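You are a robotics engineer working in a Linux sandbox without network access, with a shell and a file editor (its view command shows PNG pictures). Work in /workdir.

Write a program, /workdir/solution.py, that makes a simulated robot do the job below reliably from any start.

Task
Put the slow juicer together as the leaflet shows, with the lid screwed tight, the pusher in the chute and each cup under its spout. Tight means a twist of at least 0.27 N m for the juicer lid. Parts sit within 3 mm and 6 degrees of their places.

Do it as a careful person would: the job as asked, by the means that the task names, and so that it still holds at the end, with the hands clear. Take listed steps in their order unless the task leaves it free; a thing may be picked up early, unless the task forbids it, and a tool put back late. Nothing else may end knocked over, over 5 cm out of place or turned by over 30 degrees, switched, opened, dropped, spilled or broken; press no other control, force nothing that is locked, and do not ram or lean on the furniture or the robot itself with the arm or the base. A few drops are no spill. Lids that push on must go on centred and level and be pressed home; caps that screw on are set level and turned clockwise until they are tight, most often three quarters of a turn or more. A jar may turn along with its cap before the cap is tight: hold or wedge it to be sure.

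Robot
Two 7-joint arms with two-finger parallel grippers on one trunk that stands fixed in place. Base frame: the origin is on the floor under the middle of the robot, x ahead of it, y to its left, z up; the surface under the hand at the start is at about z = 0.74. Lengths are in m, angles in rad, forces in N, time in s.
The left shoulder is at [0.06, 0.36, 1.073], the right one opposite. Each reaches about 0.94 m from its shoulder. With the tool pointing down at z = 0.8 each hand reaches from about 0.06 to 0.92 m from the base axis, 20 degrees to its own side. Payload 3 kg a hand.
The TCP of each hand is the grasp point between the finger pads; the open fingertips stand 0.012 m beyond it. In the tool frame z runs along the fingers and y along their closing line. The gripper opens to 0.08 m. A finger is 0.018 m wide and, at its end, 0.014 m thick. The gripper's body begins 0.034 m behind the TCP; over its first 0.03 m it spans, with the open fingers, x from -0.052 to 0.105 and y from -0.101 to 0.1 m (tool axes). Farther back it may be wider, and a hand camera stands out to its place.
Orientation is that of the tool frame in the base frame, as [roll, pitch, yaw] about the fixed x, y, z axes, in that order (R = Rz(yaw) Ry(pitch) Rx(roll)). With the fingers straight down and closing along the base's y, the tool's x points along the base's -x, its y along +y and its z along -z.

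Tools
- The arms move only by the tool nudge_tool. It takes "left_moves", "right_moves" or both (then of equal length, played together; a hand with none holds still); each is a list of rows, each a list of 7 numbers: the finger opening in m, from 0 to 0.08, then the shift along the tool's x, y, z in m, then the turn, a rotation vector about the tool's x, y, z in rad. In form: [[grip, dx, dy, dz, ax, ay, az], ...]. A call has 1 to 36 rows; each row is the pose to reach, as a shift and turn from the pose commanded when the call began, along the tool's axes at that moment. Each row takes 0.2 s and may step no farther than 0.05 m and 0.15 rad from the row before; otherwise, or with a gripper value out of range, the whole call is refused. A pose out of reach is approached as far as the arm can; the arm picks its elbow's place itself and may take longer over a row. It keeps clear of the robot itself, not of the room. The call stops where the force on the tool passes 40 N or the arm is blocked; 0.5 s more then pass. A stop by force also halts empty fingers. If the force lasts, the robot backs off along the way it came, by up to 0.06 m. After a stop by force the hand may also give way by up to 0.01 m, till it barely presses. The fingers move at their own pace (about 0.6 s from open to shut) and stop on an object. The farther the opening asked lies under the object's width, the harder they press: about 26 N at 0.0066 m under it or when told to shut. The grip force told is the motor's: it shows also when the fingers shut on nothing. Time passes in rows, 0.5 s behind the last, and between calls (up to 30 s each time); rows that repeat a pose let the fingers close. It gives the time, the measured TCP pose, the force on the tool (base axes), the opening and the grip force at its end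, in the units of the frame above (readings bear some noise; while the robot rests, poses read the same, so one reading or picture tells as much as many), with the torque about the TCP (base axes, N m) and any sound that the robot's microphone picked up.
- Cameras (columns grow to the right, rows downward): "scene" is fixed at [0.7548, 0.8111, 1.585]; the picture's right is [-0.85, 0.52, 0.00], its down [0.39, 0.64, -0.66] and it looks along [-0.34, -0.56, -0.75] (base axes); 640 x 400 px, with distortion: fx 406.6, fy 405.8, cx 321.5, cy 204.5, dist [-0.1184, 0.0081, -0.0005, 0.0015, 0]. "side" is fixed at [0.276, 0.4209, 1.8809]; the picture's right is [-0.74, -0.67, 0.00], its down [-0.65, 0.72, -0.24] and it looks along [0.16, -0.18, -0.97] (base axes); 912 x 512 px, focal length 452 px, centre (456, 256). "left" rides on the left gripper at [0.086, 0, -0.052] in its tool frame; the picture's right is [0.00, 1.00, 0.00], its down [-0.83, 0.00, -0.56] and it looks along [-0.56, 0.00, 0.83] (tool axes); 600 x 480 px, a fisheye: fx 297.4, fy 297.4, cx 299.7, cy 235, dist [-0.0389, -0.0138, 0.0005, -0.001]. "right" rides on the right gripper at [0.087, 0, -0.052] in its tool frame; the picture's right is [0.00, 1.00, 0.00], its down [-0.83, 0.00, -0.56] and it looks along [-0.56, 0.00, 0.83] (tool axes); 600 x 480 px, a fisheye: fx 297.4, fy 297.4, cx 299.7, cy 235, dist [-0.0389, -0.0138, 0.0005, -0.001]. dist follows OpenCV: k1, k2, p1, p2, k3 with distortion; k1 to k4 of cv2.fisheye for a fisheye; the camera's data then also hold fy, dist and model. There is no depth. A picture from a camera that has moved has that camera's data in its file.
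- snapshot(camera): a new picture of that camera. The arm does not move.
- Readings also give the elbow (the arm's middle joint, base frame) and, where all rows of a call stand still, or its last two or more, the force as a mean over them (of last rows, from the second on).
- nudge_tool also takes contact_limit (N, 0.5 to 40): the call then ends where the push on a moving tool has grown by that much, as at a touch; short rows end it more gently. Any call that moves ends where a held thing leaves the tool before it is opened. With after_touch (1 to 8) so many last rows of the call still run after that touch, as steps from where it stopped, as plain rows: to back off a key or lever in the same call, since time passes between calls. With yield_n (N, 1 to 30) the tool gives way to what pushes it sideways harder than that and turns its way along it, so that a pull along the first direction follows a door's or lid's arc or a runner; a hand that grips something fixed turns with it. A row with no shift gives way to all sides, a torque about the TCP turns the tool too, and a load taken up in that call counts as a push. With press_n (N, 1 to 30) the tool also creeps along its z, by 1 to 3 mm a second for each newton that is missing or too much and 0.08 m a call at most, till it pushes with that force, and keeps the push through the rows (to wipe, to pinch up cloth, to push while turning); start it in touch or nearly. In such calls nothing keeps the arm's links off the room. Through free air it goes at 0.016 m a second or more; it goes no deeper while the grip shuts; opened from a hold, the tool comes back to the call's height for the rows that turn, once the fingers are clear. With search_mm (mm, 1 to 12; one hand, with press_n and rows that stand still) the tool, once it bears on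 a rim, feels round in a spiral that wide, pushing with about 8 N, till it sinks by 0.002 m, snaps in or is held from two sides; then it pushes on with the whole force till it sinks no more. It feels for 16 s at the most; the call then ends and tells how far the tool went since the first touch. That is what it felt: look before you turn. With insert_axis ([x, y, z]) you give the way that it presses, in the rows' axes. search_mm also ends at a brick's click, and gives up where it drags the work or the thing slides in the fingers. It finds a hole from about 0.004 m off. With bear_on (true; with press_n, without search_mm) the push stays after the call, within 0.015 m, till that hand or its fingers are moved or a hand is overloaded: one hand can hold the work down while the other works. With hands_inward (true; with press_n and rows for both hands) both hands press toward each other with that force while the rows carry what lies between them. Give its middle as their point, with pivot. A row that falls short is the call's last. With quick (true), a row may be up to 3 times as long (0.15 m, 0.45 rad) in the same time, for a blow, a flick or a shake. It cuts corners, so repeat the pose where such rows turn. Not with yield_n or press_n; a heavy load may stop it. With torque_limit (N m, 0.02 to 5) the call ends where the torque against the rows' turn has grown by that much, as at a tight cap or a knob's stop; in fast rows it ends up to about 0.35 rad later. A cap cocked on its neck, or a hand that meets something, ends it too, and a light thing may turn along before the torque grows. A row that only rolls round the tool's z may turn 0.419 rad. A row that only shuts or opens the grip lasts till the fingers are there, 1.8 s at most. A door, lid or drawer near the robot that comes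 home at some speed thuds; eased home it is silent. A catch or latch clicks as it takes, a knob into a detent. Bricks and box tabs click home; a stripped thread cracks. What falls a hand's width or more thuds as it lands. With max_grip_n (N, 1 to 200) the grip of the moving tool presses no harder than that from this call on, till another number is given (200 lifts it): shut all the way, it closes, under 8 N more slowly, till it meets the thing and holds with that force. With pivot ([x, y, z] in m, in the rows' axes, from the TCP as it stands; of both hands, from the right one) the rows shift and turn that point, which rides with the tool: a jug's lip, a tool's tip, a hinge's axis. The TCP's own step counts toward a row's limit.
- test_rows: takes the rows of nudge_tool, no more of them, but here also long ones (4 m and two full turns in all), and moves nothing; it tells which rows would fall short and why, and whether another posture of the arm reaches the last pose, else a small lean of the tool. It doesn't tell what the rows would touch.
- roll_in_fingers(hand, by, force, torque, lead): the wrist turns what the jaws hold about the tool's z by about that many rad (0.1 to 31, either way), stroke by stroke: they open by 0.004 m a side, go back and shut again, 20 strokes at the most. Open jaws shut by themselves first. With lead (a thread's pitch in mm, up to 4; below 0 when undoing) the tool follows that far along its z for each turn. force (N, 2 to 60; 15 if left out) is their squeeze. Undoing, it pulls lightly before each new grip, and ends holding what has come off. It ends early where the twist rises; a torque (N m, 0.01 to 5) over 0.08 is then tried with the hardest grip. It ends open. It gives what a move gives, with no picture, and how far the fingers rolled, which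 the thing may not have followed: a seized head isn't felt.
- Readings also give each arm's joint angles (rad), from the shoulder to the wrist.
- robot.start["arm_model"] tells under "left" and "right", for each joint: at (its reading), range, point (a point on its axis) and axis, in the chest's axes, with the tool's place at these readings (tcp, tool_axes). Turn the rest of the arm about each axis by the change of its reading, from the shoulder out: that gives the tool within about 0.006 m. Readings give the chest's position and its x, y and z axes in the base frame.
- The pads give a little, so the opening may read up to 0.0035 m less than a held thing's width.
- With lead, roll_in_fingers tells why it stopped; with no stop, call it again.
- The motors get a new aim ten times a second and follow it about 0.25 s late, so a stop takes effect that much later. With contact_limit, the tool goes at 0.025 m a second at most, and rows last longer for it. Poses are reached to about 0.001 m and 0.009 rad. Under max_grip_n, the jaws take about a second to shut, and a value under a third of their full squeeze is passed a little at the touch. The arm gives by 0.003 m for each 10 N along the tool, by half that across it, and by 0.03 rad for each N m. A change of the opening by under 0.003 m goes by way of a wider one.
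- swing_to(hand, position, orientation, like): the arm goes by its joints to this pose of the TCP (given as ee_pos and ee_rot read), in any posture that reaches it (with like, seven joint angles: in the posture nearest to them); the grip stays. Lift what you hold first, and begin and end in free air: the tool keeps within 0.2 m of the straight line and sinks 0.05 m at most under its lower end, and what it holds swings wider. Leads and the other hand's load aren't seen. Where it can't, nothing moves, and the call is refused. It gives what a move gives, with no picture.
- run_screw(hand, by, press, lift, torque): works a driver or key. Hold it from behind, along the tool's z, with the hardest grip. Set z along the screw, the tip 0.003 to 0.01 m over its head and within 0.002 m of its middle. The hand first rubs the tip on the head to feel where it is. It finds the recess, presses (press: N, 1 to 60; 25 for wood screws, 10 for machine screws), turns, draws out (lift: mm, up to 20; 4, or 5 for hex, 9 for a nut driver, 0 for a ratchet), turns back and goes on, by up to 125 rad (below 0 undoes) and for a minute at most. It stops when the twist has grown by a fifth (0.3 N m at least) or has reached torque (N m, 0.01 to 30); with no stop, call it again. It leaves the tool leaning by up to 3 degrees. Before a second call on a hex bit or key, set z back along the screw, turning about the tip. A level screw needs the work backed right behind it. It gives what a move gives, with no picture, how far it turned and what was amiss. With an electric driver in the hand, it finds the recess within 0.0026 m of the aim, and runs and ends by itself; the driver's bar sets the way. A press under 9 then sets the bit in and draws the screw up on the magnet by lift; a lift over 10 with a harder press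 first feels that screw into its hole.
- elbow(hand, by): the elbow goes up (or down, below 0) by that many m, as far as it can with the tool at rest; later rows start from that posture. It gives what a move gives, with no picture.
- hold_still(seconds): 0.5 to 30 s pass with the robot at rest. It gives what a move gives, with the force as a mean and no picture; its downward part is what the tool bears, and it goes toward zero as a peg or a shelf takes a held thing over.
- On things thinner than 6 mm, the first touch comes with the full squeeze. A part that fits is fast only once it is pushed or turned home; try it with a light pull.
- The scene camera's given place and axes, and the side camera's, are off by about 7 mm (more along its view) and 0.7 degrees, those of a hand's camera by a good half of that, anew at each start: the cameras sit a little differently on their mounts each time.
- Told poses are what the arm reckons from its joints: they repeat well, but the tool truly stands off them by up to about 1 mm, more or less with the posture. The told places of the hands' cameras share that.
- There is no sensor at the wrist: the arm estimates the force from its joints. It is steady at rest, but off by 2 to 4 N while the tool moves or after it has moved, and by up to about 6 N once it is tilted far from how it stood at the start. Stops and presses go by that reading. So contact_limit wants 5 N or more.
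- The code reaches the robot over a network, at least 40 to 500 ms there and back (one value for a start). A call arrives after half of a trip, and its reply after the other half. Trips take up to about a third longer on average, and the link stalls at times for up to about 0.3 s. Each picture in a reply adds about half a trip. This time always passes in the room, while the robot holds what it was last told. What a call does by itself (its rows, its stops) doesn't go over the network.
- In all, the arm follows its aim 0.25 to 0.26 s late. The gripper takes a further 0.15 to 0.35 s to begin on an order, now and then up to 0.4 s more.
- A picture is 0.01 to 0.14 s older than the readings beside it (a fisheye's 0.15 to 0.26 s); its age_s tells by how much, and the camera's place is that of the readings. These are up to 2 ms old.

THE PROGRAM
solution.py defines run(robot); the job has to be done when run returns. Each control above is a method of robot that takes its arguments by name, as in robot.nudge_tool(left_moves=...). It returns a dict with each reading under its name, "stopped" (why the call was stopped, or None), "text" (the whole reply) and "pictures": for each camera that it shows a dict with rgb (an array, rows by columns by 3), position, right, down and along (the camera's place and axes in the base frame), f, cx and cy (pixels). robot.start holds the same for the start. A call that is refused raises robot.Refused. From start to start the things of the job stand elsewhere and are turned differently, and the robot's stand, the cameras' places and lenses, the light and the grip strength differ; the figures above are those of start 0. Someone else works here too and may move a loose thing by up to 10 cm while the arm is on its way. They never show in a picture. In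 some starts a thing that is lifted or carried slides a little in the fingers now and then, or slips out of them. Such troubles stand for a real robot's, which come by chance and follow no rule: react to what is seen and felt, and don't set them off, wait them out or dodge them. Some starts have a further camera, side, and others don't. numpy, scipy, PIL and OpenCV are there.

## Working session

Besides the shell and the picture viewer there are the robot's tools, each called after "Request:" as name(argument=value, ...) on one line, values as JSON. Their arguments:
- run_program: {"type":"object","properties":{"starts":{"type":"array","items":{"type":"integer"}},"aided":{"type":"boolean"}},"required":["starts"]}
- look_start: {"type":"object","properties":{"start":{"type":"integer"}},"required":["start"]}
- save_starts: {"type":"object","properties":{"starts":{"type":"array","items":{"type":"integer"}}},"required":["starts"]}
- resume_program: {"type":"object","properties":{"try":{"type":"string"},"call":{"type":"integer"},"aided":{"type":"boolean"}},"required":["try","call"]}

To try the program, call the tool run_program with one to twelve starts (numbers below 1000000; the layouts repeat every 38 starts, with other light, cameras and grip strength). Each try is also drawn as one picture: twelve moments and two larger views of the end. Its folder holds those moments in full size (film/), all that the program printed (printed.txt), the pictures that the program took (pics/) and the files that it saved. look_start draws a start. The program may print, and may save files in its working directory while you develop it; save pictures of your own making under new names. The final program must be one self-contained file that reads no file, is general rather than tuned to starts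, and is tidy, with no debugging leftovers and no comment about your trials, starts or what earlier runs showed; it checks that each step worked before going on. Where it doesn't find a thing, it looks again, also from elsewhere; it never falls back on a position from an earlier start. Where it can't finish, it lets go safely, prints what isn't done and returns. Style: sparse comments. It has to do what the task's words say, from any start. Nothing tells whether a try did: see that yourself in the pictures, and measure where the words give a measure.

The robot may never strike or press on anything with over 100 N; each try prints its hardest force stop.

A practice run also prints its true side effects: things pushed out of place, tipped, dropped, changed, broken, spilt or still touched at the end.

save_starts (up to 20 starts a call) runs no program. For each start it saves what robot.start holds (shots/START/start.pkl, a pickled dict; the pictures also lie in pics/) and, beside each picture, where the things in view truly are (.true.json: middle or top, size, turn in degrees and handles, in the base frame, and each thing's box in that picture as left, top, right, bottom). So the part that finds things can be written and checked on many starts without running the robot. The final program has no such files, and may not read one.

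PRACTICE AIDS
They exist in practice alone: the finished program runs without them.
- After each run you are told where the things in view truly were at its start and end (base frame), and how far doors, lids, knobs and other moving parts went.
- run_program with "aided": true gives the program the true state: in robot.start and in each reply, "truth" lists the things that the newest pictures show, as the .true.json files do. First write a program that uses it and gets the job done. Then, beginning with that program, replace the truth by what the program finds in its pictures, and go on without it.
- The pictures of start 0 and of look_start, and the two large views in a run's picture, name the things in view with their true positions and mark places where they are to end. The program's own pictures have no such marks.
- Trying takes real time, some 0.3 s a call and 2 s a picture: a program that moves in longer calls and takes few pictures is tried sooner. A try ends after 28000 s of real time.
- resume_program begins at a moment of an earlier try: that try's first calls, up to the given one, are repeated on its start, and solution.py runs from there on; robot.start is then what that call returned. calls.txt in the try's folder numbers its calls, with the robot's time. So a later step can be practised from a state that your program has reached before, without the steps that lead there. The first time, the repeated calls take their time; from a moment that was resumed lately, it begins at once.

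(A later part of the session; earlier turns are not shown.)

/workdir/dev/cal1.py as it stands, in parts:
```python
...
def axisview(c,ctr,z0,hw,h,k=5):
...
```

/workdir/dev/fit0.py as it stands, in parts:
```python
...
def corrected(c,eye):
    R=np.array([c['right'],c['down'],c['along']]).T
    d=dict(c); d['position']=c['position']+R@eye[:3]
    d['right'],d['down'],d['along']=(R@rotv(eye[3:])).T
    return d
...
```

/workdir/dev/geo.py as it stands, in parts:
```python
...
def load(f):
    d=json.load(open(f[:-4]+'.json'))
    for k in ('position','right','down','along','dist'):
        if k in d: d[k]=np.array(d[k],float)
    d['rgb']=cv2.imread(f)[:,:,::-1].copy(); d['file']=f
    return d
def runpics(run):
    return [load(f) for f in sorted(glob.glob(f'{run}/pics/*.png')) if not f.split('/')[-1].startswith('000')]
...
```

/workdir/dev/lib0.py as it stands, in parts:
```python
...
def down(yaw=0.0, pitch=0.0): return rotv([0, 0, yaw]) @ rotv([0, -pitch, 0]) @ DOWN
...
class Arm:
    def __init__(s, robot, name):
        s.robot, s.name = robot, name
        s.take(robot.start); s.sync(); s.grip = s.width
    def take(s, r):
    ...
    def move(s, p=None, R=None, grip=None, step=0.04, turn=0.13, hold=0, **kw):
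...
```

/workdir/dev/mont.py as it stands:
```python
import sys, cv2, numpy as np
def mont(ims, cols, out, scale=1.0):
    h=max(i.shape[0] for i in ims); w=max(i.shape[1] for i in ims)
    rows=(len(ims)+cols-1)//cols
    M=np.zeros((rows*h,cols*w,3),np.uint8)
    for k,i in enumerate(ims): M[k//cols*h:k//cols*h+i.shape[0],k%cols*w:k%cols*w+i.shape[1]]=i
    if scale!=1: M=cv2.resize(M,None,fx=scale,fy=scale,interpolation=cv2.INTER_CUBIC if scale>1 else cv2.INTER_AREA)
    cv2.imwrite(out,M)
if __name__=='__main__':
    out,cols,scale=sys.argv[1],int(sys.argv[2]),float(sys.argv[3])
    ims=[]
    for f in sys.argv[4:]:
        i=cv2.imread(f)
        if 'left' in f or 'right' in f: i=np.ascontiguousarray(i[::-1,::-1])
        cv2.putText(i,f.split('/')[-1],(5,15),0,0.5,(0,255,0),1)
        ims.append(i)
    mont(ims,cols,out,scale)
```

Request:
run_program(starts=[0,1,3,6,8,9,10,13], aided=true)

```text
start 0: the program ran to its end; ended at 76 s after 62 calls; force stops 0; side effects: none; picture: runs/004_start0/film.png
truly, at the start (base frame, m): juice cup middle [0.412, 0.205, 0.779], turned 163.0 degrees; pulp cup middle [0.461, -0.335, 0.784], turned 4.0 degrees; juicer bowl middle [0.587, 0.519, 0.777], turned -108.0 degrees; shaft seal middle [0.597, -0.292, 0.756], turned -62.0 degrees; wiper cage middle [0.397, 0.506, 0.782], turned -108.0 degrees; sieve basket middle [0.401, 0.344, 0.789], turned -49.0 degrees; auger middle [0.689, -0.273, 0.782], turned -69.0 degrees; pusher middle [0.365, -0.332, 0.774], turned -109.0 degrees; juicer lid middle [0.544, -0.14, 0.804], turned 81.0 degrees; slow juicer base middle [0.565, 0.1, 0.808], turned -90.0 degrees; juicer lid board middle [0.519, -0.182, 0.745], turned -93.0 degrees; juicer basket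 board middle [0.518, 0.414, 0.745], turned -97.0 degrees; bearing block middle [0.845, 0.377, 1.419], turned -90.0 degrees; slow juicer leaflet middle [0.83, 0.117, 0.873], turned -95.0 degrees
truly, at the end (base frame, m): juice cup middle [0.412, 0.205, 0.779], turned 163.0 degrees; pulp cup middle [0.461, -0.335, 0.784], turned 4.0 degrees; juicer bowl middle [0.587, 0.519, 0.777], turned -108.0 degrees; shaft seal middle [0.597, -0.292, 0.756], turned -62.0 degrees; wiper cage middle [0.397, 0.506, 0.782], turned -108.0 degrees; sieve basket middle [0.401, 0.344, 0.789], turned -49.0 degrees; auger middle [0.689, -0.273, 0.782], turned -69.0 degrees; pusher middle [0.365, -0.332, 0.774], turned -109.0 degrees; juicer lid middle [0.544, -0.14, 0.804], turned 81.0 degrees; juicer lid board middle [0.519, -0.182, 0.745], turned -93.0 degrees; slow juicer base middle [0.565, 0.1, 0.808], turned -90.0 degrees; slow juicer leaflet middle [0.83, 0.117, 0.873], turned -95.0 degrees
left [0.562 0.148 0.957] [ 0.264  0.141  0.138  2.206 -0.021  0.798 -1.086] [0.178, 0.316, 1.374]
left [0.488 0.172 0.96 ] [ 0.267 -0.145  0.15   2.635  0.257  0.421 -0.552] [0.0911, 0.3391, 1.397]
left [0.551 0.1   0.974] [0.262 0.262 0.204 1.957 0.063 1.159 0.431] [0.2099, 0.3019, 1.357]
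left [0.533 0.1   0.932] [ 0.304  0.173  0.199  2.244 -0.047  0.726  0.538] [0.1829, 0.3039, 1.37]
left [0.509 0.047 0.955] [ 0.478  0.141  0.162  2.218 -0.243  0.773  1.562] [0.1651, 0.2902, 1.3741]
left [0.562 0.052 0.957] [ 0.457  0.257  0.098  2.044 -0.03   0.841  2.073] [0.1999, 0.2819, 1.3581]
right [0.562 0.051 0.956] [ 0.559  0.424  0.143  1.792 -0.075  0.932 -0.768] [0.2269, -0.242, 1.3269]
right [0.488 0.028 0.96 ] [ 6.510e-01  1.410e-01  8.400e-02  2.285e+00 -1.900e-02  4.640e-01
 -2.000e-03] [0.1559, -0.278, 1.374]
right [0.551 0.099 0.974] [0.682 0.588 0.035 1.449 0.145 1.299 0.66 ] [0.248, -0.204, 1.2901]
right [0.534 0.099 0.932] [ 0.778  0.483 -0.01   1.761  0.007  0.897  0.764] [0.217, -0.2061, 1.314]
right [0.509 0.152 0.955] [ 1.026  0.525 -0.168  1.642 -0.08   0.986  1.677] [0.1898, -0.171, 1.3059]
right [0.562 0.148 0.957] [ 1.232  0.709 -0.585  1.452  0.419  1.105  2.072] [0.1891, -0.1319, 1.2682]
stopped stopped in row 12 (right hand): the arm was blocked (forearm on something outside); the commanded pose is now the measured one
hand [ 0.5001 -0.1307  1.0299] [-3.14, -0.001, 3.14] 0.08
hand [ 0.5001 -0.1302  1.03  ] [-3.14, -0.001, 3.14] 0.0
hand [ 0.4998 -0.1302  1.0298] [3.138, -0.004, -1.574] 0.08
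hand [ 0.4998 -0.1302  1.0298] [3.138, -0.004, -1.574] 0.0

start 1: the program ran to its end; ended at 56 s after 43 calls; force stops 0; side effects: none; picture: runs/004_start1/film.png
truly, at the start (base frame, m): juice cup middle [0.452, -0.042, 0.779], turned -19.0 degrees; pulp cup middle [0.481, -0.248, 0.79], turned -100.0 degrees; juicer bowl middle [0.679, 0.297, 0.777], turned -47.0 degrees; shaft seal middle [0.49, -0.149, 0.745], turned 120.0 degrees; wiper cage middle [0.429, 0.36, 0.779], turned -100.0 degrees; sieve basket middle [0.393, 0.099, 0.778], turned -125.0 degrees; auger middle [0.464, -0.578, 0.768], turned 179.0 degrees; pusher middle [0.689, -0.526, 0.774], turned -4.0 degrees; juicer lid middle [0.607, -0.325, 0.804], turned 81.0 degrees; juicer basket board middle [0.568, 0.245, 0.745], turned -94.0 degrees; slow juicer base middle [0.615, -0.05, 0.808], turned -90.0 degrees; juicer lid board middle [0.594, -0.364, 0.745], turned -96.0 degrees
truly, at the end (base frame, m): juice cup middle [0.452, -0.042, 0.779], turned -19.0 degrees; pulp cup middle [0.481, -0.248, 0.79], turned -100.0 degrees; juicer bowl middle [0.679, 0.297, 0.777], turned -47.0 degrees; shaft seal middle [0.49, -0.149, 0.745], turned 120.0 degrees; wiper cage middle [0.429, 0.36, 0.779], turned -100.0 degrees; sieve basket middle [0.393, 0.099, 0.778], turned -125.0 degrees; auger middle [0.464, -0.578, 0.768], turned 179.0 degrees; pusher middle [0.689, -0.526, 0.774], turned -4.0 degrees; juicer lid middle [0.607, -0.325, 0.804], turned 81.0 degrees; juicer basket board middle [0.568, 0.245, 0.745], turned -94.0 degrees; juicer lid board middle [0.594, -0.364, 0.745], turned -96.0 degrees; cocktail napkin middle [0.555, 0.598, 0.755], its own corners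 [[0.532, 0.62, 0.744], [0.521, 0.72, 0.741], [0.544, 0.536, 0.773], [0.637, 0.552, 0.74]], 32% lying open
left [ 0.611 -0.002  0.956] [ 0.358  0.464  0.253  1.744 -0.133  0.951 -0.836] [0.252, 0.2662, 1.3201]
left [0.537 0.023 0.96 ] [ 0.408  0.164  0.202  2.258  0.007  0.471 -0.152] [0.174, 0.293, 1.3713]
left [ 0.6   -0.05   0.973] [0.548 0.621 0.084 1.396 0.099 1.326 0.586] [0.2699, 0.2241, 1.2821]
left [ 0.584 -0.05   0.932] [ 0.628  0.501  0.04   1.735 -0.024  0.906  0.682] [0.2391, 0.2259, 1.311]
left [ 0.559 -0.102  0.955] [ 0.883  0.515 -0.119  1.658 -0.113  0.965  1.593] [0.212, 0.191, 1.3078]
left [ 0.612 -0.099  0.956] [ 0.941  0.661 -0.325  1.44   0.225  1.079  2.073] [0.232, 0.169, 1.2741]
right [ 0.612 -0.099  0.956] [ 0.244  0.318  0.211  1.962 -0.089  0.867 -1.   ] [0.2259, -0.3009, 1.3481]
right [ 0.537 -0.122  0.96 ] [ 0.257  0.033  0.201  2.426  0.148  0.447 -0.422] [0.144, -0.321, 1.3861]
right [ 0.601 -0.05   0.973] [0.363 0.454 0.147 1.669 0.054 1.246 0.48 ] [0.2542, -0.273, 1.3209]
right [ 0.584 -0.05   0.932] [ 0.419  0.349  0.12   1.981 -0.059  0.817  0.574] [0.225, -0.276, 1.342]
right [0.559 0.002 0.955] [ 0.658  0.323  0.     1.957 -0.201  0.846  1.543] [0.2009, -0.2509, 1.3459]
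right [ 0.612 -0.002  0.956] [ 0.634  0.447 -0.066  1.754  0.037  0.942  2.053] [0.2329, -0.2399, 1.3219]

start 3: the program crashed; ended at 0 s after 1 calls; force stops 0; side effects: none; picture: runs/004_start3/film.png
truly, at the start (base frame, m): juice cup middle [0.456, -0.011, 0.779], turned -94.0 degrees; pulp cup middle [0.395, -0.362, 0.784], turned 50.0 degrees; juicer bowl middle [0.507, 0.291, 0.777], turned -111.0 degrees; shaft seal middle [0.625, -0.298, 0.756], turned 166.0 degrees; wiper cage middle [0.551, 0.492, 0.779], turned -178.0 degrees; sieve basket middle [0.744, 0.196, 0.783], turned -91.0 degrees; auger middle [0.598, -0.483, 0.768], turned -171.0 degrees; pusher middle [0.774, -0.238, 0.774], turned 13.0 degrees; juicer lid middle [0.641, -0.207, 0.804], turned -87.0 degrees; juicer lid board middle [0.569, -0.265, 0.745], turned -87.0 degrees; slow juicer base middle [0.615, 0.05, 0.808], turned -90.0 degrees; juicer basket board middle [0.585, 0.345, 0.745], turned -88.0 degrees
truly, at the end (base frame, m): juice cup middle [0.456, -0.011, 0.779], turned -94.0 degrees; pulp cup middle [0.395, -0.362, 0.784], turned 50.0 degrees; juicer bowl middle [0.507, 0.291, 0.777], turned -111.0 degrees; shaft seal middle [0.625, -0.298, 0.756], turned 166.0 degrees; wiper cage middle [0.551, 0.492, 0.779], turned -178.0 degrees; sieve basket middle [0.744, 0.196, 0.783], turned -91.0 degrees; auger middle [0.598, -0.483, 0.768], turned -171.0 degrees; pusher middle [0.774, -0.238, 0.774], turned 13.0 degrees; juicer lid middle [0.641, -0.207, 0.804], turned -87.0 degrees; juicer lid board middle [0.569, -0.265, 0.745], turned -87.0 degrees; slow juicer base middle [0.615, 0.05, 0.808], turned -90.0 degrees; juicer basket board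 middle [0.585, 0.345, 0.745], turned -88.0 degrees
Traceback (most recent call last):
  File "solution.py", line 49, in run
    park(L, 1); park(R, -1)
    ~~~~^^^^^^
  File "solution.py", line 48, in park
    def park(A, s): A.move([0.36, b[1] + s * 0.42, 1.06], down())
                    ~~~~~~^^^^^^^^^^^^^^^^^^^^^^^^^^^^^^^^^^^^^^^
  File "solution.py", line 32, in move
    r = s.robot.nudge_tool(**{s.name + '_moves': [[float(x) for x in q] for q in rows]}, **kw)
Refused: 0.0801 is not a number from 0 to 0.08

start 6: the program ran to its end; ended at 74 s after 43 calls; force stops 0; side effects: none; picture: runs/004_start6/film.png
truly, at the start (base frame, m): juice cup middle [0.492, -0.394, 0.779], turned -10.0 degrees; pulp cup middle [0.504, -0.025, 0.779], turned -63.0 degrees; juicer bowl middle [0.801, 0.42, 0.777], turned -111.0 degrees; shaft seal middle [0.847, -0.309, 0.745], turned 151.0 degrees; wiper cage middle [0.553, 0.488, 0.78], turned 41.0 degrees; sieve basket middle [0.476, 0.185, 0.778], turned 26.0 degrees; auger middle [0.714, -0.415, 0.782], turned -6.0 degrees; pusher middle [0.625, -0.423, 0.762], turned -166.0 degrees; juicer lid middle [0.645, -0.168, 0.804], turned -151.0 degrees; juicer lid board middle [0.636, -0.234, 0.745], turned -90.0 degrees; slow juicer base middle [0.665, 0.05, 0.808], turned -90.0 degrees; juicer basket board middle [0.663, 0.355, 0.745], turned -96.0 degrees
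truly, at the end (base frame, m): juice cup middle [0.492, -0.394, 0.779], turned -10.0 degrees; pulp cup middle [0.504, -0.025, 0.779], turned -63.0 degrees; juicer bowl middle [0.801, 0.42, 0.777], turned -111.0 degrees; shaft seal middle [0.847, -0.309, 0.745], turned 151.0 degrees; wiper cage middle [0.553, 0.488, 0.78], turned 41.0 degrees; sieve basket middle [0.476, 0.185, 0.778], turned 26.0 degrees; auger middle [0.714, -0.415, 0.782], turned -6.0 degrees; pusher middle [0.625, -0.423, 0.762], turned -166.0 degrees; juicer lid middle [0.645, -0.168, 0.804], turned -151.0 degrees; juicer lid board middle [0.636, -0.234, 0.745], turned -90.0 degrees; juicer basket board middle [0.663, 0.355, 0.745], turned -96.0 degrees
left [0.662 0.098 0.956] [ 0.223  0.45   0.213  1.759 -0.113  0.946 -1.018] [0.261, 0.297, 1.322]
left [0.588 0.122 0.96 ] [ 0.232  0.152  0.185  2.269  0.117  0.487 -0.431] [0.181, 0.3159, 1.3729]
left [0.651 0.049 0.973] [0.386 0.599 0.089 1.429 0.065 1.339 0.443] [0.2851, 0.261, 1.2879]
left [0.634 0.049 0.932] [ 0.443  0.466  0.059  1.791 -0.033  0.888  0.513] [0.2529, 0.263, 1.3182]
left [ 0.609 -0.003  0.955] [ 0.698  0.435 -0.093  1.791 -0.134  0.887  1.445] [0.2241, 0.2321, 1.325]
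left [0.662 0.001 0.956] [ 0.696  0.59  -0.197  1.532  0.127  1.035  1.967] [0.257, 0.2159, 1.2909]
right [0.661 0.002 0.956] [ 0.297  0.602  0.305  1.532 -0.197  1.035 -0.846] [0.2859, -0.265, 1.289]
right [ 0.587 -0.022  0.96 ] [ 0.321  0.276  0.248  2.098 -0.033  0.531 -0.171] [0.208, -0.2889, 1.355]
right [0.65  0.05  0.973] [0.489 0.808 0.136 1.084 0.038 1.464 0.585] [0.3059, -0.2161, 1.232]
right [0.633 0.05  0.932] [ 0.546  0.623  0.093  1.534 -0.063  0.986  0.654] [0.2709, -0.2231, 1.282]
right [0.609 0.102 0.955] [ 0.798  0.63  -0.086  1.468 -0.117  1.031  1.539] [0.2409, -0.184, 1.28]
right [0.661 0.098 0.956] [ 0.794  0.799 -0.22   1.182  0.175  1.176  2.073] [0.2711, -0.171, 1.2361]

start 8: the program crashed; ended at 0 s after 1 calls; force stops 0; side effects: none; picture: runs/004_start8/film.png
truly, at the start (base frame, m): juice cup middle [0.469, -0.365, 0.79], turned -9.0 degrees; pulp cup middle [0.426, -0.141, 0.779], turned 45.0 degrees; juicer bowl middle [0.643, 0.338, 0.777], turned -19.0 degrees; shaft seal middle [0.637, -0.524, 0.751], turned -122.0 degrees; wiper cage middle [0.561, 0.165, 0.782], turned 92.0 degrees; sieve basket middle [0.377, -0.035, 0.778], turned 79.0 degrees; auger middle [0.682, -0.093, 0.782], turned 10.0 degrees; pusher middle [0.624, -0.453, 0.785], turned 117.0 degrees; juicer lid middle [0.665, -0.301, 0.804], turned -98.0 degrees; bearing block middle [0.845, 0.227, 1.419], turned -90.0 degrees; juicer basket board middle [0.547, 0.25, 0.745], turned -79.0 degrees; slow juicer base middle [0.565, -0.05, 0.808], turned -90.0 degrees; juicer lid board middle [0.55, -0.37, 0.745], turned -97.0 degrees; slow juicer leaflet middle [0.868, -0.065, 0.873], turned -82.0 degrees
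truly, at the end (base frame, m): juice cup middle [0.469, -0.365, 0.79], turned -9.0 degrees; pulp cup middle [0.426, -0.141, 0.779], turned 45.0 degrees; juicer bowl middle [0.643, 0.338, 0.777], turned -19.0 degrees; shaft seal middle [0.637, -0.524, 0.751], turned -122.0 degrees; wiper cage middle [0.561, 0.165, 0.782], turned 92.0 degrees; sieve basket middle [0.377, -0.035, 0.778], turned 79.0 degrees; auger middle [0.682, -0.093, 0.782], turned 10.0 degrees; pusher middle [0.624, -0.453, 0.785], turned 117.0 degrees; juicer lid middle [0.665, -0.301, 0.804], turned -98.0 degrees; bearing block middle [0.845, 0.227, 1.419], turned -90.0 degrees; juicer basket board middle [0.547, 0.25, 0.745], turned -79.0 degrees; slow juicer base middle [0.565, -0.05, 0.808], turned -90.0 degrees; juicer lid board middle [0.55, -0.37, 0.745], turned -97.0 degrees; slow juicer leaflet middle [0.868, -0.065, 0.873], turned -82.0 degrees
Traceback (most recent call last):
  File "solution.py", line 49, in run
    park(L, 1); park(R, -1)
    ~~~~^^^^^^
  File "solution.py", line 48, in park
    def park(A, s): A.move([0.36, b[1] + s * 0.42, 1.06], down())
                    ~~~~~~^^^^^^^^^^^^^^^^^^^^^^^^^^^^^^^^^^^^^^^
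  File "solution.py", line 32, in move
    r = s.robot.nudge_tool(**{s.name + '_moves': [[float(x) for x in q] for q in rows]}, **kw)
Refused: 0.0801 is not a number from 0 to 0.08

start 9: the program ran to its end; ended at 57 s after 43 calls; force stops 0; side effects: none; picture: runs/004_start9/film.png
truly, at the start (base frame, m): juice cup middle [0.433, -0.333, 0.79], turned -157.0 degrees; pulp cup middle [0.343, -0.093, 0.779], turned 178.0 degrees; juicer bowl middle [0.612, 0.247, 0.777], turned 81.0 degrees; shaft seal middle [0.527, -0.405, 0.756], turned 89.0 degrees; wiper cage middle [0.336, 0.408, 0.782], turned 179.0 degrees; sieve basket middle [0.336, 0.088, 0.778], turned 173.0 degrees; auger middle [0.731, -0.291, 0.768], turned 78.0 degrees; pusher middle [0.591, -0.413, 0.785], turned 112.0 degrees; juicer lid middle [0.543, -0.235, 0.804], turned -77.0 degrees; juicer lid board middle [0.516, -0.299, 0.745], turned -84.0 degrees; slow juicer base middle [0.515, 0.0, 0.808], turned -90.0 degrees; juicer basket board middle [0.477, 0.315, 0.745], turned -93.0 degrees; slow juicer leaflet middle [0.82, -0.013, 0.873], turned -82.0 degrees; bearing block middle [0.795, 0.277, 1.419], turned -90.0 degrees
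truly, at the end (base frame, m): juice cup middle [0.433, -0.333, 0.79], turned -157.0 degrees; pulp cup middle [0.343, -0.093, 0.779], turned 178.0 degrees; juicer bowl middle [0.612, 0.247, 0.777], turned 81.0 degrees; shaft seal middle [0.527, -0.405, 0.756], turned 89.0 degrees; wiper cage middle [0.336, 0.408, 0.782], turned 179.0 degrees; sieve basket middle [0.336, 0.088, 0.778], turned 173.0 degrees; auger middle [0.731, -0.291, 0.768], turned 78.0 degrees; pusher middle [0.591, -0.413, 0.785], turned 112.0 degrees; juicer lid middle [0.543, -0.235, 0.804], turned -77.0 degrees; juicer basket board middle [0.477, 0.315, 0.745], turned -93.0 degrees; juicer lid board middle [0.516, -0.299, 0.745], turned -84.0 degrees; cocktail napkin middle [0.455, 0.648, 0.755], its own corners [[0.432, 0.67, 0.744], [0.421, 0.77, 0.741], [0.444, 0.586, 0.773], [0.537, 0.602, 0.74]], 32% lying open
left [0.512 0.048 0.956] [ 0.473  0.154  0.133  2.192 -0.026  0.799 -0.876] [0.1698, 0.2909, 1.373]
left [0.438 0.072 0.96 ] [ 0.485 -0.126  0.173  2.621  0.106  0.396 -0.187] [0.09, 0.3279, 1.397]
left [0.501 0.    0.973] [0.531 0.278 0.119 1.934 0.127 1.133 0.583] [0.1979, 0.2682, 1.3542]
left [ 0.484 -0.     0.932] [ 0.599  0.211  0.106  2.187 -0.031  0.742  0.73 ] [0.176, 0.2699, 1.3651]
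left [ 0.459 -0.052  0.954] [ 0.794  0.22   0.042  2.103 -0.215  0.827  1.735] [0.1619, 0.2511, 1.3629]
left [ 0.511 -0.049  0.957] [ 1.262  0.361 -0.562  1.96   0.243  0.887  2.079] [0.1561, 0.205, 1.3441]
right [ 0.512 -0.049  0.956] [ 0.361  0.154  0.246  2.196 -0.054  0.799 -0.859] [0.172, -0.2959, 1.3731]
right [ 0.437 -0.073  0.96 ] [ 0.375 -0.133  0.286  2.627  0.14   0.393 -0.204] [0.0859, -0.3251, 1.3971]
right [ 0.501 -0.     0.973] [0.368 0.288 0.291 1.932 0.075 1.133 0.62 ] [0.2059, -0.2781, 1.3541]
right [ 0.483 -0.001  0.931] [ 0.436  0.218  0.272  2.187 -0.091  0.747  0.771] [0.1829, -0.278, 1.3639]
right [0.458 0.052 0.955] [ 0.639  0.223  0.201  2.101 -0.26   0.838  1.763] [0.17, -0.2581, 1.3629]
right [0.511 0.048 0.956] [ 1.262  0.363 -0.564  1.958  0.244  0.892  2.072] [0.1559, -0.204, 1.3439]

start 10: the program ran to its end; ended at 71 s after 43 calls; force stops 0; side effects: none; picture: runs/004_start10/film.png
truly, at the start (base frame, m): juice cup middle [0.624, -0.358, 0.779], turned 10.0 degrees; pulp cup middle [0.296, -0.211, 0.79], turned 111.0 degrees; juicer bowl middle [0.494, 0.399, 0.777], turned 94.0 degrees; shaft seal middle [0.28, -0.29, 0.751], turned 56.0 degrees; wiper cage middle [0.338, 0.421, 0.782], turned -166.0 degrees; sieve basket middle [0.271, -0.076, 0.778], turned -118.0 degrees; auger middle [0.485, -0.462, 0.782], turned -61.0 degrees; pusher middle [0.347, -0.459, 0.774], turned -152.0 degrees; juicer lid middle [0.423, -0.253, 0.804], turned -105.0 degrees; bearing block middle [0.745, 0.277, 1.419], turned -90.0 degrees; juicer lid board middle [0.44, -0.292, 0.745], turned -90.0 degrees; bearing block middle [0.787, 0.277, 1.419], turned -90.0 degrees; crank middle [0.801, 0.206, 1.458],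 turned -90.0 degrees; bearing block middle [0.829, 0.277, 1.419], turned -90.0 degrees; slow juicer base middle [0.465, 0.0, 0.808], turned -90.0 degrees; mash pan middle [0.805, 0.373, 1.433], turned -90.0 degrees
truly, at the end (base frame, m): juice cup middle [0.624, -0.358, 0.779], turned 10.0 degrees; pulp cup middle [0.296, -0.211, 0.79], turned 111.0 degrees; juicer bowl middle [0.494, 0.399, 0.777], turned 94.0 degrees; shaft seal middle [0.28, -0.29, 0.751], turned 56.0 degrees; wiper cage middle [0.338, 0.421, 0.782], turned -166.0 degrees; sieve basket middle [0.271, -0.076, 0.778], turned -118.0 degrees; auger middle [0.485, -0.462, 0.782], turned -61.0 degrees; pusher middle [0.347, -0.459, 0.774], turned -152.0 degrees; juicer lid middle [0.423, -0.253, 0.804], turned -105.0 degrees; juicer lid board middle [0.44, -0.292, 0.745], turned -90.0 degrees; juicer basket board middle [0.435, 0.315, 0.745], turned -88.0 degrees; cocktail napkin middle [0.405, 0.648, 0.755], its own corners [[0.382, 0.67, 0.744], [0.371, 0.77, 0.741], [0.394, 0.586, 0.773], [0.487, 0.602, 0.74]], 32% lying open; checked tea towel middle [0.567, 0.649, 0.759], its own corners [[0.654, 0.615, 0.75], [0.58, 0.691, 0.741], [0.474, 0.732, 0.741], [0.584, 0.584, 0.782]], 20% lying open; slow juicer base middle [0.465, 0.0, 0.808], turned -90.0 degrees
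left [0.462 0.049 0.956] [ 0.473  0.044  0.187  2.339 -0.014  0.763 -0.833] [0.138, 0.303, 1.385]
left [0.388 0.073 0.96 ] [ 0.475 -0.243  0.269  2.74   0.171  0.396 -0.157] [0.0511, 0.3401, 1.399]
left [0.451 0.001 0.973] [0.386 0.175 0.319 2.093 0.12  1.073 0.641] [0.1719, 0.2862, 1.3709]
left [0.433 0.001 0.932] [ 0.445  0.12   0.319  2.321 -0.056  0.705  0.808] [0.153, 0.2868, 1.3772]
left [ 0.409 -0.052  0.954] [ 0.607  0.145  0.298  2.213 -0.264  0.824  1.838] [0.1479, 0.2691, 1.374]
left [ 0.462 -0.048  0.957] [ 1.625  0.321 -0.864  2.096  0.323  0.859  2.073] [0.1149, 0.2059, 1.3559]
right [ 0.462 -0.048  0.958] [ 0.415  0.044  0.246  2.337 -0.019  0.763 -0.826] [0.1378, -0.3041, 1.3851]
right [ 0.388 -0.072  0.96 ] [ 0.426 -0.25   0.325  2.742  0.202  0.391 -0.176] [0.0469, -0.337, 1.399]
right [ 0.451 -0.     0.974] [0.332 0.18  0.377 2.087 0.11  1.084 0.648] [0.175, -0.2881, 1.3699]
right [ 0.434 -0.     0.932] [ 0.391  0.124  0.374  2.32  -0.068  0.707  0.817] [0.1549, -0.2879, 1.3769]
right [0.408 0.052 0.955] [ 0.56   0.145  0.349  2.213 -0.278  0.826  1.847] [0.149, -0.271, 1.3752]
right [0.461 0.048 0.958] [ 1.63   0.319 -0.869  2.1    0.325  0.859  2.07 ] [0.114, -0.2068, 1.356]
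stopped stopped in row 12 (right hand): the arm was blocked; the commanded pose is now the measured one

start 13: the program ran to its end; ended at 57 s after 43 calls; force stops 0; side effects: none; picture: runs/004_start13/film.png
truly, at the start (base frame, m): juice cup middle [0.351, -0.26, 0.79], turned 92.0 degrees; pulp cup middle [0.677, -0.374, 0.779], turned 170.0 degrees; juicer bowl middle [0.62, 0.291, 0.777], turned 38.0 degrees; shaft seal middle [0.329, -0.349, 0.754], turned 145.0 degrees; wiper cage middle [0.364, 0.323, 0.782], turned 114.0 degrees; sieve basket middle [0.37, 0.093, 0.778], turned -80.0 degrees; auger middle [0.414, -0.503, 0.793], turned -137.0 degrees; pusher middle [0.301, -0.523, 0.774], turned 144.0 degrees; juicer lid middle [0.523, -0.295, 0.804], turned -16.0 degrees; juicer lid board middle [0.482, -0.378, 0.745], turned -94.0 degrees; slow juicer base middle [0.515, -0.05, 0.808], turned -90.0 degrees; bearing block middle [0.795, 0.227, 1.419], turned -90.0 degrees; bearing block middle [0.837, 0.227, 1.419], turned -90.0 degrees; juicer basket board middle [0.504, 0.252, 0.745], turned -92.0 degrees; crank middle [0.851, 0.157, 1.458], turned -90.0 degrees; slow juicer leaflet middle [0.835, -0.052, 0.873], turned -92.0 degrees
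truly, at the end (base frame, m): juice cup middle [0.351, -0.26, 0.79], turned 92.0 degrees; pulp cup middle [0.677, -0.374, 0.779], turned 170.0 degrees; juicer bowl middle [0.62, 0.291, 0.777], turned 38.0 degrees; shaft seal middle [0.329, -0.349, 0.754], turned 145.0 degrees; wiper cage middle [0.364, 0.323, 0.782], turned 114.0 degrees; sieve basket middle [0.37, 0.093, 0.778], turned -80.0 degrees; auger middle [0.414, -0.503, 0.793], turned -137.0 degrees; pusher middle [0.301, -0.523, 0.774], turned 144.0 degrees; juicer lid middle [0.523, -0.295, 0.804], turned -16.0 degrees; juicer lid board middle [0.482, -0.378, 0.745], turned -94.0 degrees; juicer basket board middle [0.504, 0.252, 0.745], turned -92.0 degrees; cocktail napkin middle [0.455, 0.598, 0.755], its own corners [[0.432, 0.62, 0.744], [0.421, 0.72, 0.741], [0.444, 0.536, 0.773], [0.537, 0.552, 0.74]], 32% lying open
left [ 0.512 -0.001  0.957] [ 0.475  0.234  0.206  2.08  -0.066  0.838 -0.778] [0.1871, 0.2748, 1.3618]
left [0.438 0.021 0.96 ] [ 0.513 -0.037  0.218  2.52   0.03   0.408 -0.042] [0.111, 0.3109, 1.3921]
left [ 0.501 -0.05   0.973] [0.592 0.368 0.127 1.801 0.124 1.168 0.654] [0.2121, 0.245, 1.3379]
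left [ 0.483 -0.05   0.932] [ 0.672  0.297  0.099  2.061 -0.04   0.784  0.796] [0.1878, 0.2471, 1.3512]
left [ 0.459 -0.102  0.955] [ 0.897  0.323 -0.005  1.948 -0.192  0.892  1.766] [0.172, 0.221, 1.346]
left [ 0.512 -0.098  0.956] [ 1.365  0.492 -0.646  1.808  0.36   0.958  2.063] [0.1507, 0.1671, 1.3199]
right [ 0.511 -0.098  0.957] [ 0.314  0.082  0.213  2.288 -0.026  0.775 -0.953] [0.156, -0.3111, 1.3809]
right [ 0.438 -0.122  0.96 ] [ 0.326 -0.211  0.253  2.705  0.244  0.405 -0.382] [0.0649, -0.337, 1.399]
right [ 0.501 -0.05   0.974] [0.264 0.208 0.323 2.044 0.077 1.11  0.545] [0.1901, -0.2981, 1.3661]
right [ 0.484 -0.05   0.932] [ 0.311  0.138  0.319  2.297 -0.059  0.716  0.67 ] [0.1671, -0.298, 1.3749]
right [0.458 0.002 0.955] [ 0.478  0.129  0.295  2.238 -0.264  0.789  1.712] [0.155, -0.2841, 1.3761]
right [ 0.511 -0.001  0.956] [ 1.107  0.246 -0.447  2.093  0.141  0.833  2.075] [0.159, -0.243, 1.361]
```

```bash
ls /workdir/runs
```

```text
002_start0
003_start0
004_start0
004_start1
004_start10
004_start13
004_start3
004_start6
004_start8
004_start9
```

```bash
cd /workdir; ls runs/004_start0/pics/*.png | tail -10 | tr '\n' ' '; ls runs/004_start0/film runs/004_start10/film | tr '\n' ' '; cat > dev/h1.py <<'EOF'
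import sys; sys.path.insert(0,'dev')
from cal1 import *
from ba import calib
P=runpics('runs/004_start0'); Lf=[c for c in P if 'left' in c['file']]
e=pickle.load(open('dev/eyes003.pkl','rb'))['left']
ims=[axisview(corrected(c,e),[0.5,-0.13,1.03],1.03,130,150,3) for c in Lf[-4:]]
mont(ims,2,'v/a.png')
EOF
python3 dev/h1.py; python3 dev/mont.py v/b.png 2 1 runs/004_start0/film/{08,09}* runs/004_start10/film/{10,11}*
```

```text
runs/004_start0/pics/047_right.png runs/004_start0/pics/048_right.png runs/004_start0/pics/058_left.png runs/004_start0/pics/059_right.png runs/004_start0/pics/062_left.png runs/004_start0/pics/063_right.png runs/004_start0/pics/068_left.png runs/004_start0/pics/069_right.png runs/004_start0/pics/073_left.png runs/004_start0/pics/074_right.png runs/004_start0/film: 00_0s.png 01_6s.png 02_13s.png 03_26s.png 04_33s.png 05_38s.png 06_44s.png 07_51s.png 08_56s.png 09_69s.png 10_75s.png 11_76s.png  runs/004_start10/film: 00_0s.png 01_6s.png 02_13s.png 03_19s.png 04_25s.png 05_30s.png 06_42s.png 07_49s.png 08_55s.png 09_60s.png 10_66s.png 11_71s.png 
```

View /workdir/v/a.png

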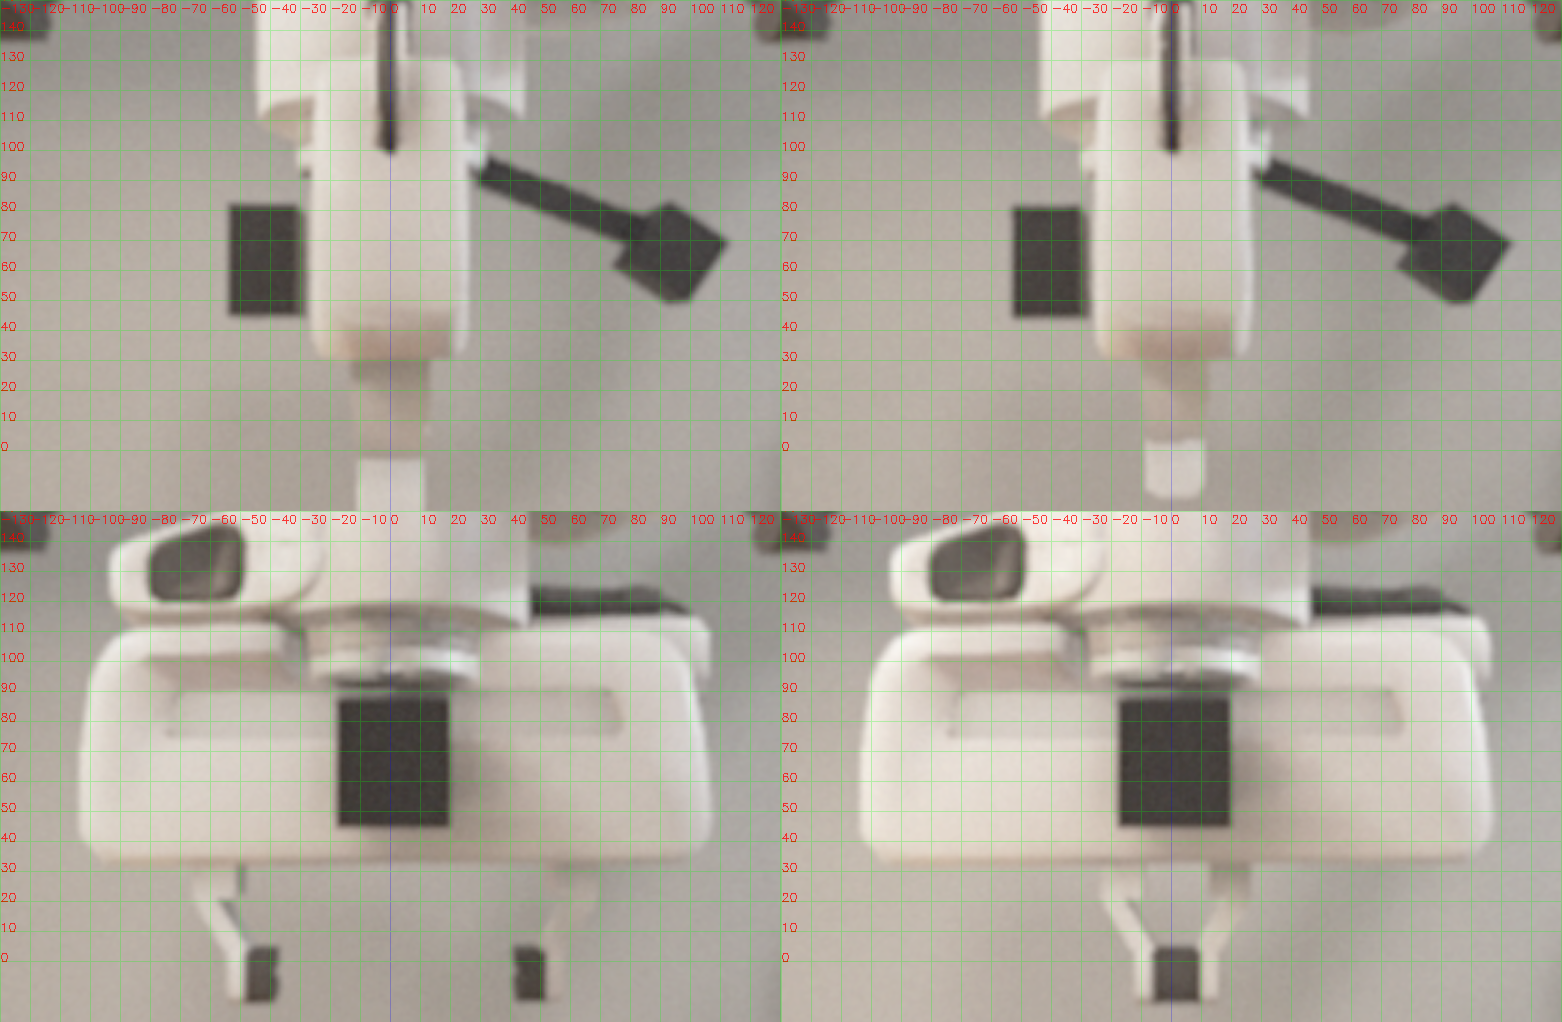

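View /workdir/v/b.png

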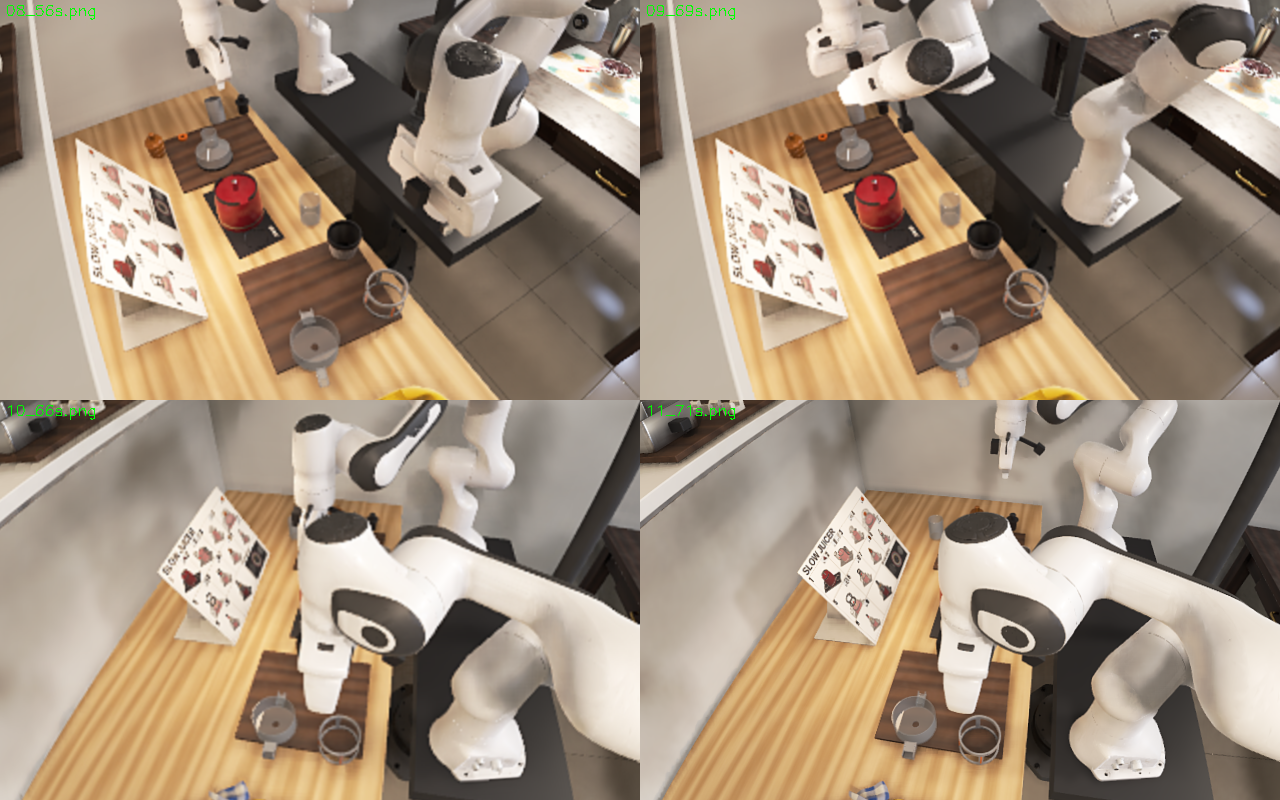

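```bash
cd /workdir; sed -i 's/s.grip = s.width$/s.grip = 0.08/' dev/lib0.py; cat > dev/e4.py <<'EOF'
def run(robot):
    L, R = Arm(robot, 'left'), Arm(robot, 'right')
    T = {t['name']: t for t in robot.start['truth']}
    b = np.array(T['slow juicer base']['centre']); b[2] = 0.74
    LOG = open('log.txt', 'w')
    def log(A, s):
        print(s, np.round((A.pos - b) * 1000, 1), 'F', A.force, 'T', A.torque, 'w', A.width, A.r[A.name + '_finger_force'], A.r['stopped'], file=LOG, flush=True)
        print('      |', ' '.join(l for l in A.r['text'].split('\n') if not l.startswith(('left', 'right', 'chest', 'clock'))), file=LOG, flush=True)
    def truth(A, name):
        r = robot.snapshot(camera=A.name)
        for t in r['truth']:
            if t['name'] == name: print('   truth', name, np.round((np.array(t['centre']) - b) * 1000), t['yaw'], t['tilt'], np.round((np.array(t['foot_top_z']) - 0.74) * 1000), file=LOG, flush=True)
    def park(A): A.move([A.p[0], A.p[1], 1.05]); A.move([0.45, b[1] + (0.35 if A is L else -0.35), 1.05], down())
    def job(A, name, zg, off, opening, y0, y1, dest, zh, press=8):
        t = T[name]; c = np.array([*t['centre'][:2], t['foot_top_z'][0]])
        p = c + [0, 0, zg] + down(y0)[:, 1] * off
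        A.move([p[0], p[1], 1.0], down(y0), grip=opening)
        A.move(p + [0, 0, 0.03]); A.move(p, step=0.01)
        log(A, name + ' at')
        A.move(grip=0.0, hold=2); log(A, 'shut')
        A.move(p + [0, 0, 0.02], step=0.01); A.move([p[0], p[1], zh + zg + 0.76]); log(A, 'lifted'); truth(A, name)
        q = b + dest + [0, 0, zg] + down(y1)[:, 1] * off
        A.move([q[0], q[1], zh + zg + 0.76], down(y1))
        A.move([q[0], q[1], max(zh + zg + 0.745, q[2] + 0.01)], hold=1); log(A, 'over'); truth(A, name)
        A.move(q - [0, 0, 0.004], step=0.004, contact_limit=press); log(A, 'down')
        truth(A, name)
        if name == 'juicer lid': return
        A.move(grip=opening, hold=2); A.move(A.p + [0, 0, 0.06], step=0.015); truth(A, name)
        A.move([A.p[0], A.p[1], 1.05])
    park(L); park(R)
    job(R, 'pulp cup', 0.074, 0, 0.08, 0.8, 1.57, [0, -0.094, 0.006], 0.14)
    job(R, 'juice cup', 0.074, 0, 0.08, 0.3, -1.15, [0, 0.094, 0.006], 0.14)
    park(R)
    job(L, 'juicer bowl', 0.048, -0.0488, 0.03, np.radians(74 + 90) - 2 * np.pi + 1.57, 1.57 * 0 + 0.0 + 1.57 - 0.0, [0, 0, 0.106], 0.14) if False else None
    job(L, 'juicer bowl', 0.048, -0.0488, 0.03, np.radians(74 + 90) - 2.2, -2.2, [0, 0, 0.106], 0.14)
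    park(L)
    job(R, 'shaft seal', 0.016, 0, 0.045, 0.0, 0.3, [0, 0, 0.109], 0.16, 15)
    park(R)
    job(L, 'wiper cage', 0.064, -0.044, 0.03, 0.0, -0.3, [0, 0, 0.109], 0.16)
    job(L, 'sieve basket', 0.076, -0.039, 0.03, 0.0, -0.3, [0, 0, 0.109], 0.175)
    park(L)
    job(R, 'auger', 0.080, 0, 0.04, 0.0, 0.3, [0, 0, 0.112], 0.19)
    job(R, 'juicer lid', 0.096, 0, 0.08, 0.0, 2.6, [0, 0, 0.14], 0.21)
EOF
cat dev/lib0.py dev/e4.py > solution.py
```

```text
(no output)
```

Request:
run_program(starts=[12], aided=true)

```text
start 12: the program ran to its end; ended at 204 s after 136 calls; force stops 0; side effects: juicer lid is still touched; picture: runs/005_start12/film.png
truly, at the start (base frame, m): juice cup middle [0.372, -0.403, 0.779], turned 82.0 degrees; pulp cup middle [0.428, -0.001, 0.779], turned 134.0 degrees; juicer bowl middle [0.642, 0.319, 0.777], turned 74.0 degrees; shaft seal middle [0.613, -0.516, 0.745], turned 124.0 degrees; wiper cage middle [0.464, 0.434, 0.782], turned 8.0 degrees; sieve basket middle [0.401, 0.282, 0.789], turned 98.0 degrees; auger middle [0.414, -0.163, 0.793], turned -13.0 degrees; pusher middle [0.58, -0.403, 0.774], turned 72.0 degrees; juicer lid middle [0.569, -0.203, 0.804], turned 150.0 degrees; juicer lid board middle [0.54, -0.242, 0.745], turned -90.0 degrees; juicer basket board middle [0.521, 0.332, 0.745], turned -87.0 degrees; bearing block middle [0.845, 0.327, 1.419], turned -90.0 degrees; slow juicer base middle [0.565, 0.05, 0.808], turned -90.0 degrees; bearing block middle [0.887, 0.327, 1.419], turned -90.0 degrees; bearing block middle [0.929, 0.327, 1.419], turned -90.0 degrees; mash pan middle [0.905, 0.423, 1.433], turned -90.0 degrees
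truly, at the end (base frame, m): juice cup middle [0.564, 0.144, 0.787], turned -1.0 degrees; pulp cup middle [0.566, -0.044, 0.787], turned 178.0 degrees; juicer bowl middle [0.565, 0.05, 0.871], turned -90.0 degrees; shaft seal middle [0.584, 0.045, 0.864], turned 28.0 degrees; wiper cage middle [0.566, 0.05, 0.88], turned -6.0 degrees; sieve basket middle [0.568, 0.049, 0.887], turned 79.0 degrees; auger middle [0.565, 0.05, 0.916], turned 4.0 degrees; pusher middle [0.58, -0.403, 0.774], turned 72.0 degrees; juicer lid middle [0.563, 0.05, 0.954], turned -62.0 degrees; slow juicer base middle [0.565, 0.05, 0.808], turned -90.0 degrees; juicer basket board middle [0.521, 0.332, 0.745], turned -87.0 degrees; slow juicer leaflet middle [0.88, 0.084, 0.873], turned -96.0 degrees; juicer lid board middle [0.54, -0.242, 0.745], turned -90.0 degrees; cocktail napkin middle [0.505, 0.698, 0.755], its own corners [[0.482, 0.72, 0.744], [0.471, 0.82, 0.741], [0.494, 0.636, 0.773], [0.587, 0.652, 0.74]], 32% lying open
stopped stopped in row 36 (right hand): the force on the tool changed by as much as was asked; the commanded pose now lies on the row's line, as far along as the tool got
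stopped stopped in row 36 (right hand): the force on the tool changed by as much as was asked; the commanded pose now lies on the row's line, as far along as the tool got
stopped stopped in row 12 (right hand): the force on the tool changed by as much as was asked; the commanded pose now lies on the row's line, as far along as the tool got
stopped stopped in row 15 (left hand): the force on the tool changed by as much as was asked; the commanded pose now lies on the row's line, as far along as the tool got
stopped stopped in row 19 (left hand): the force on the tool changed by as much as was asked; the commanded pose now lies on the row's line, as far along as the tool got
stopped stopped in row 18 (right hand): the force on the tool changed by as much as was asked; the commanded pose now lies on the row's line, as far along as the tool got
stopped stopped in row 16 (right hand): the force on the tool changed by as much as was asked; the commanded pose now lies on the row's line, as far along as the tool got
```

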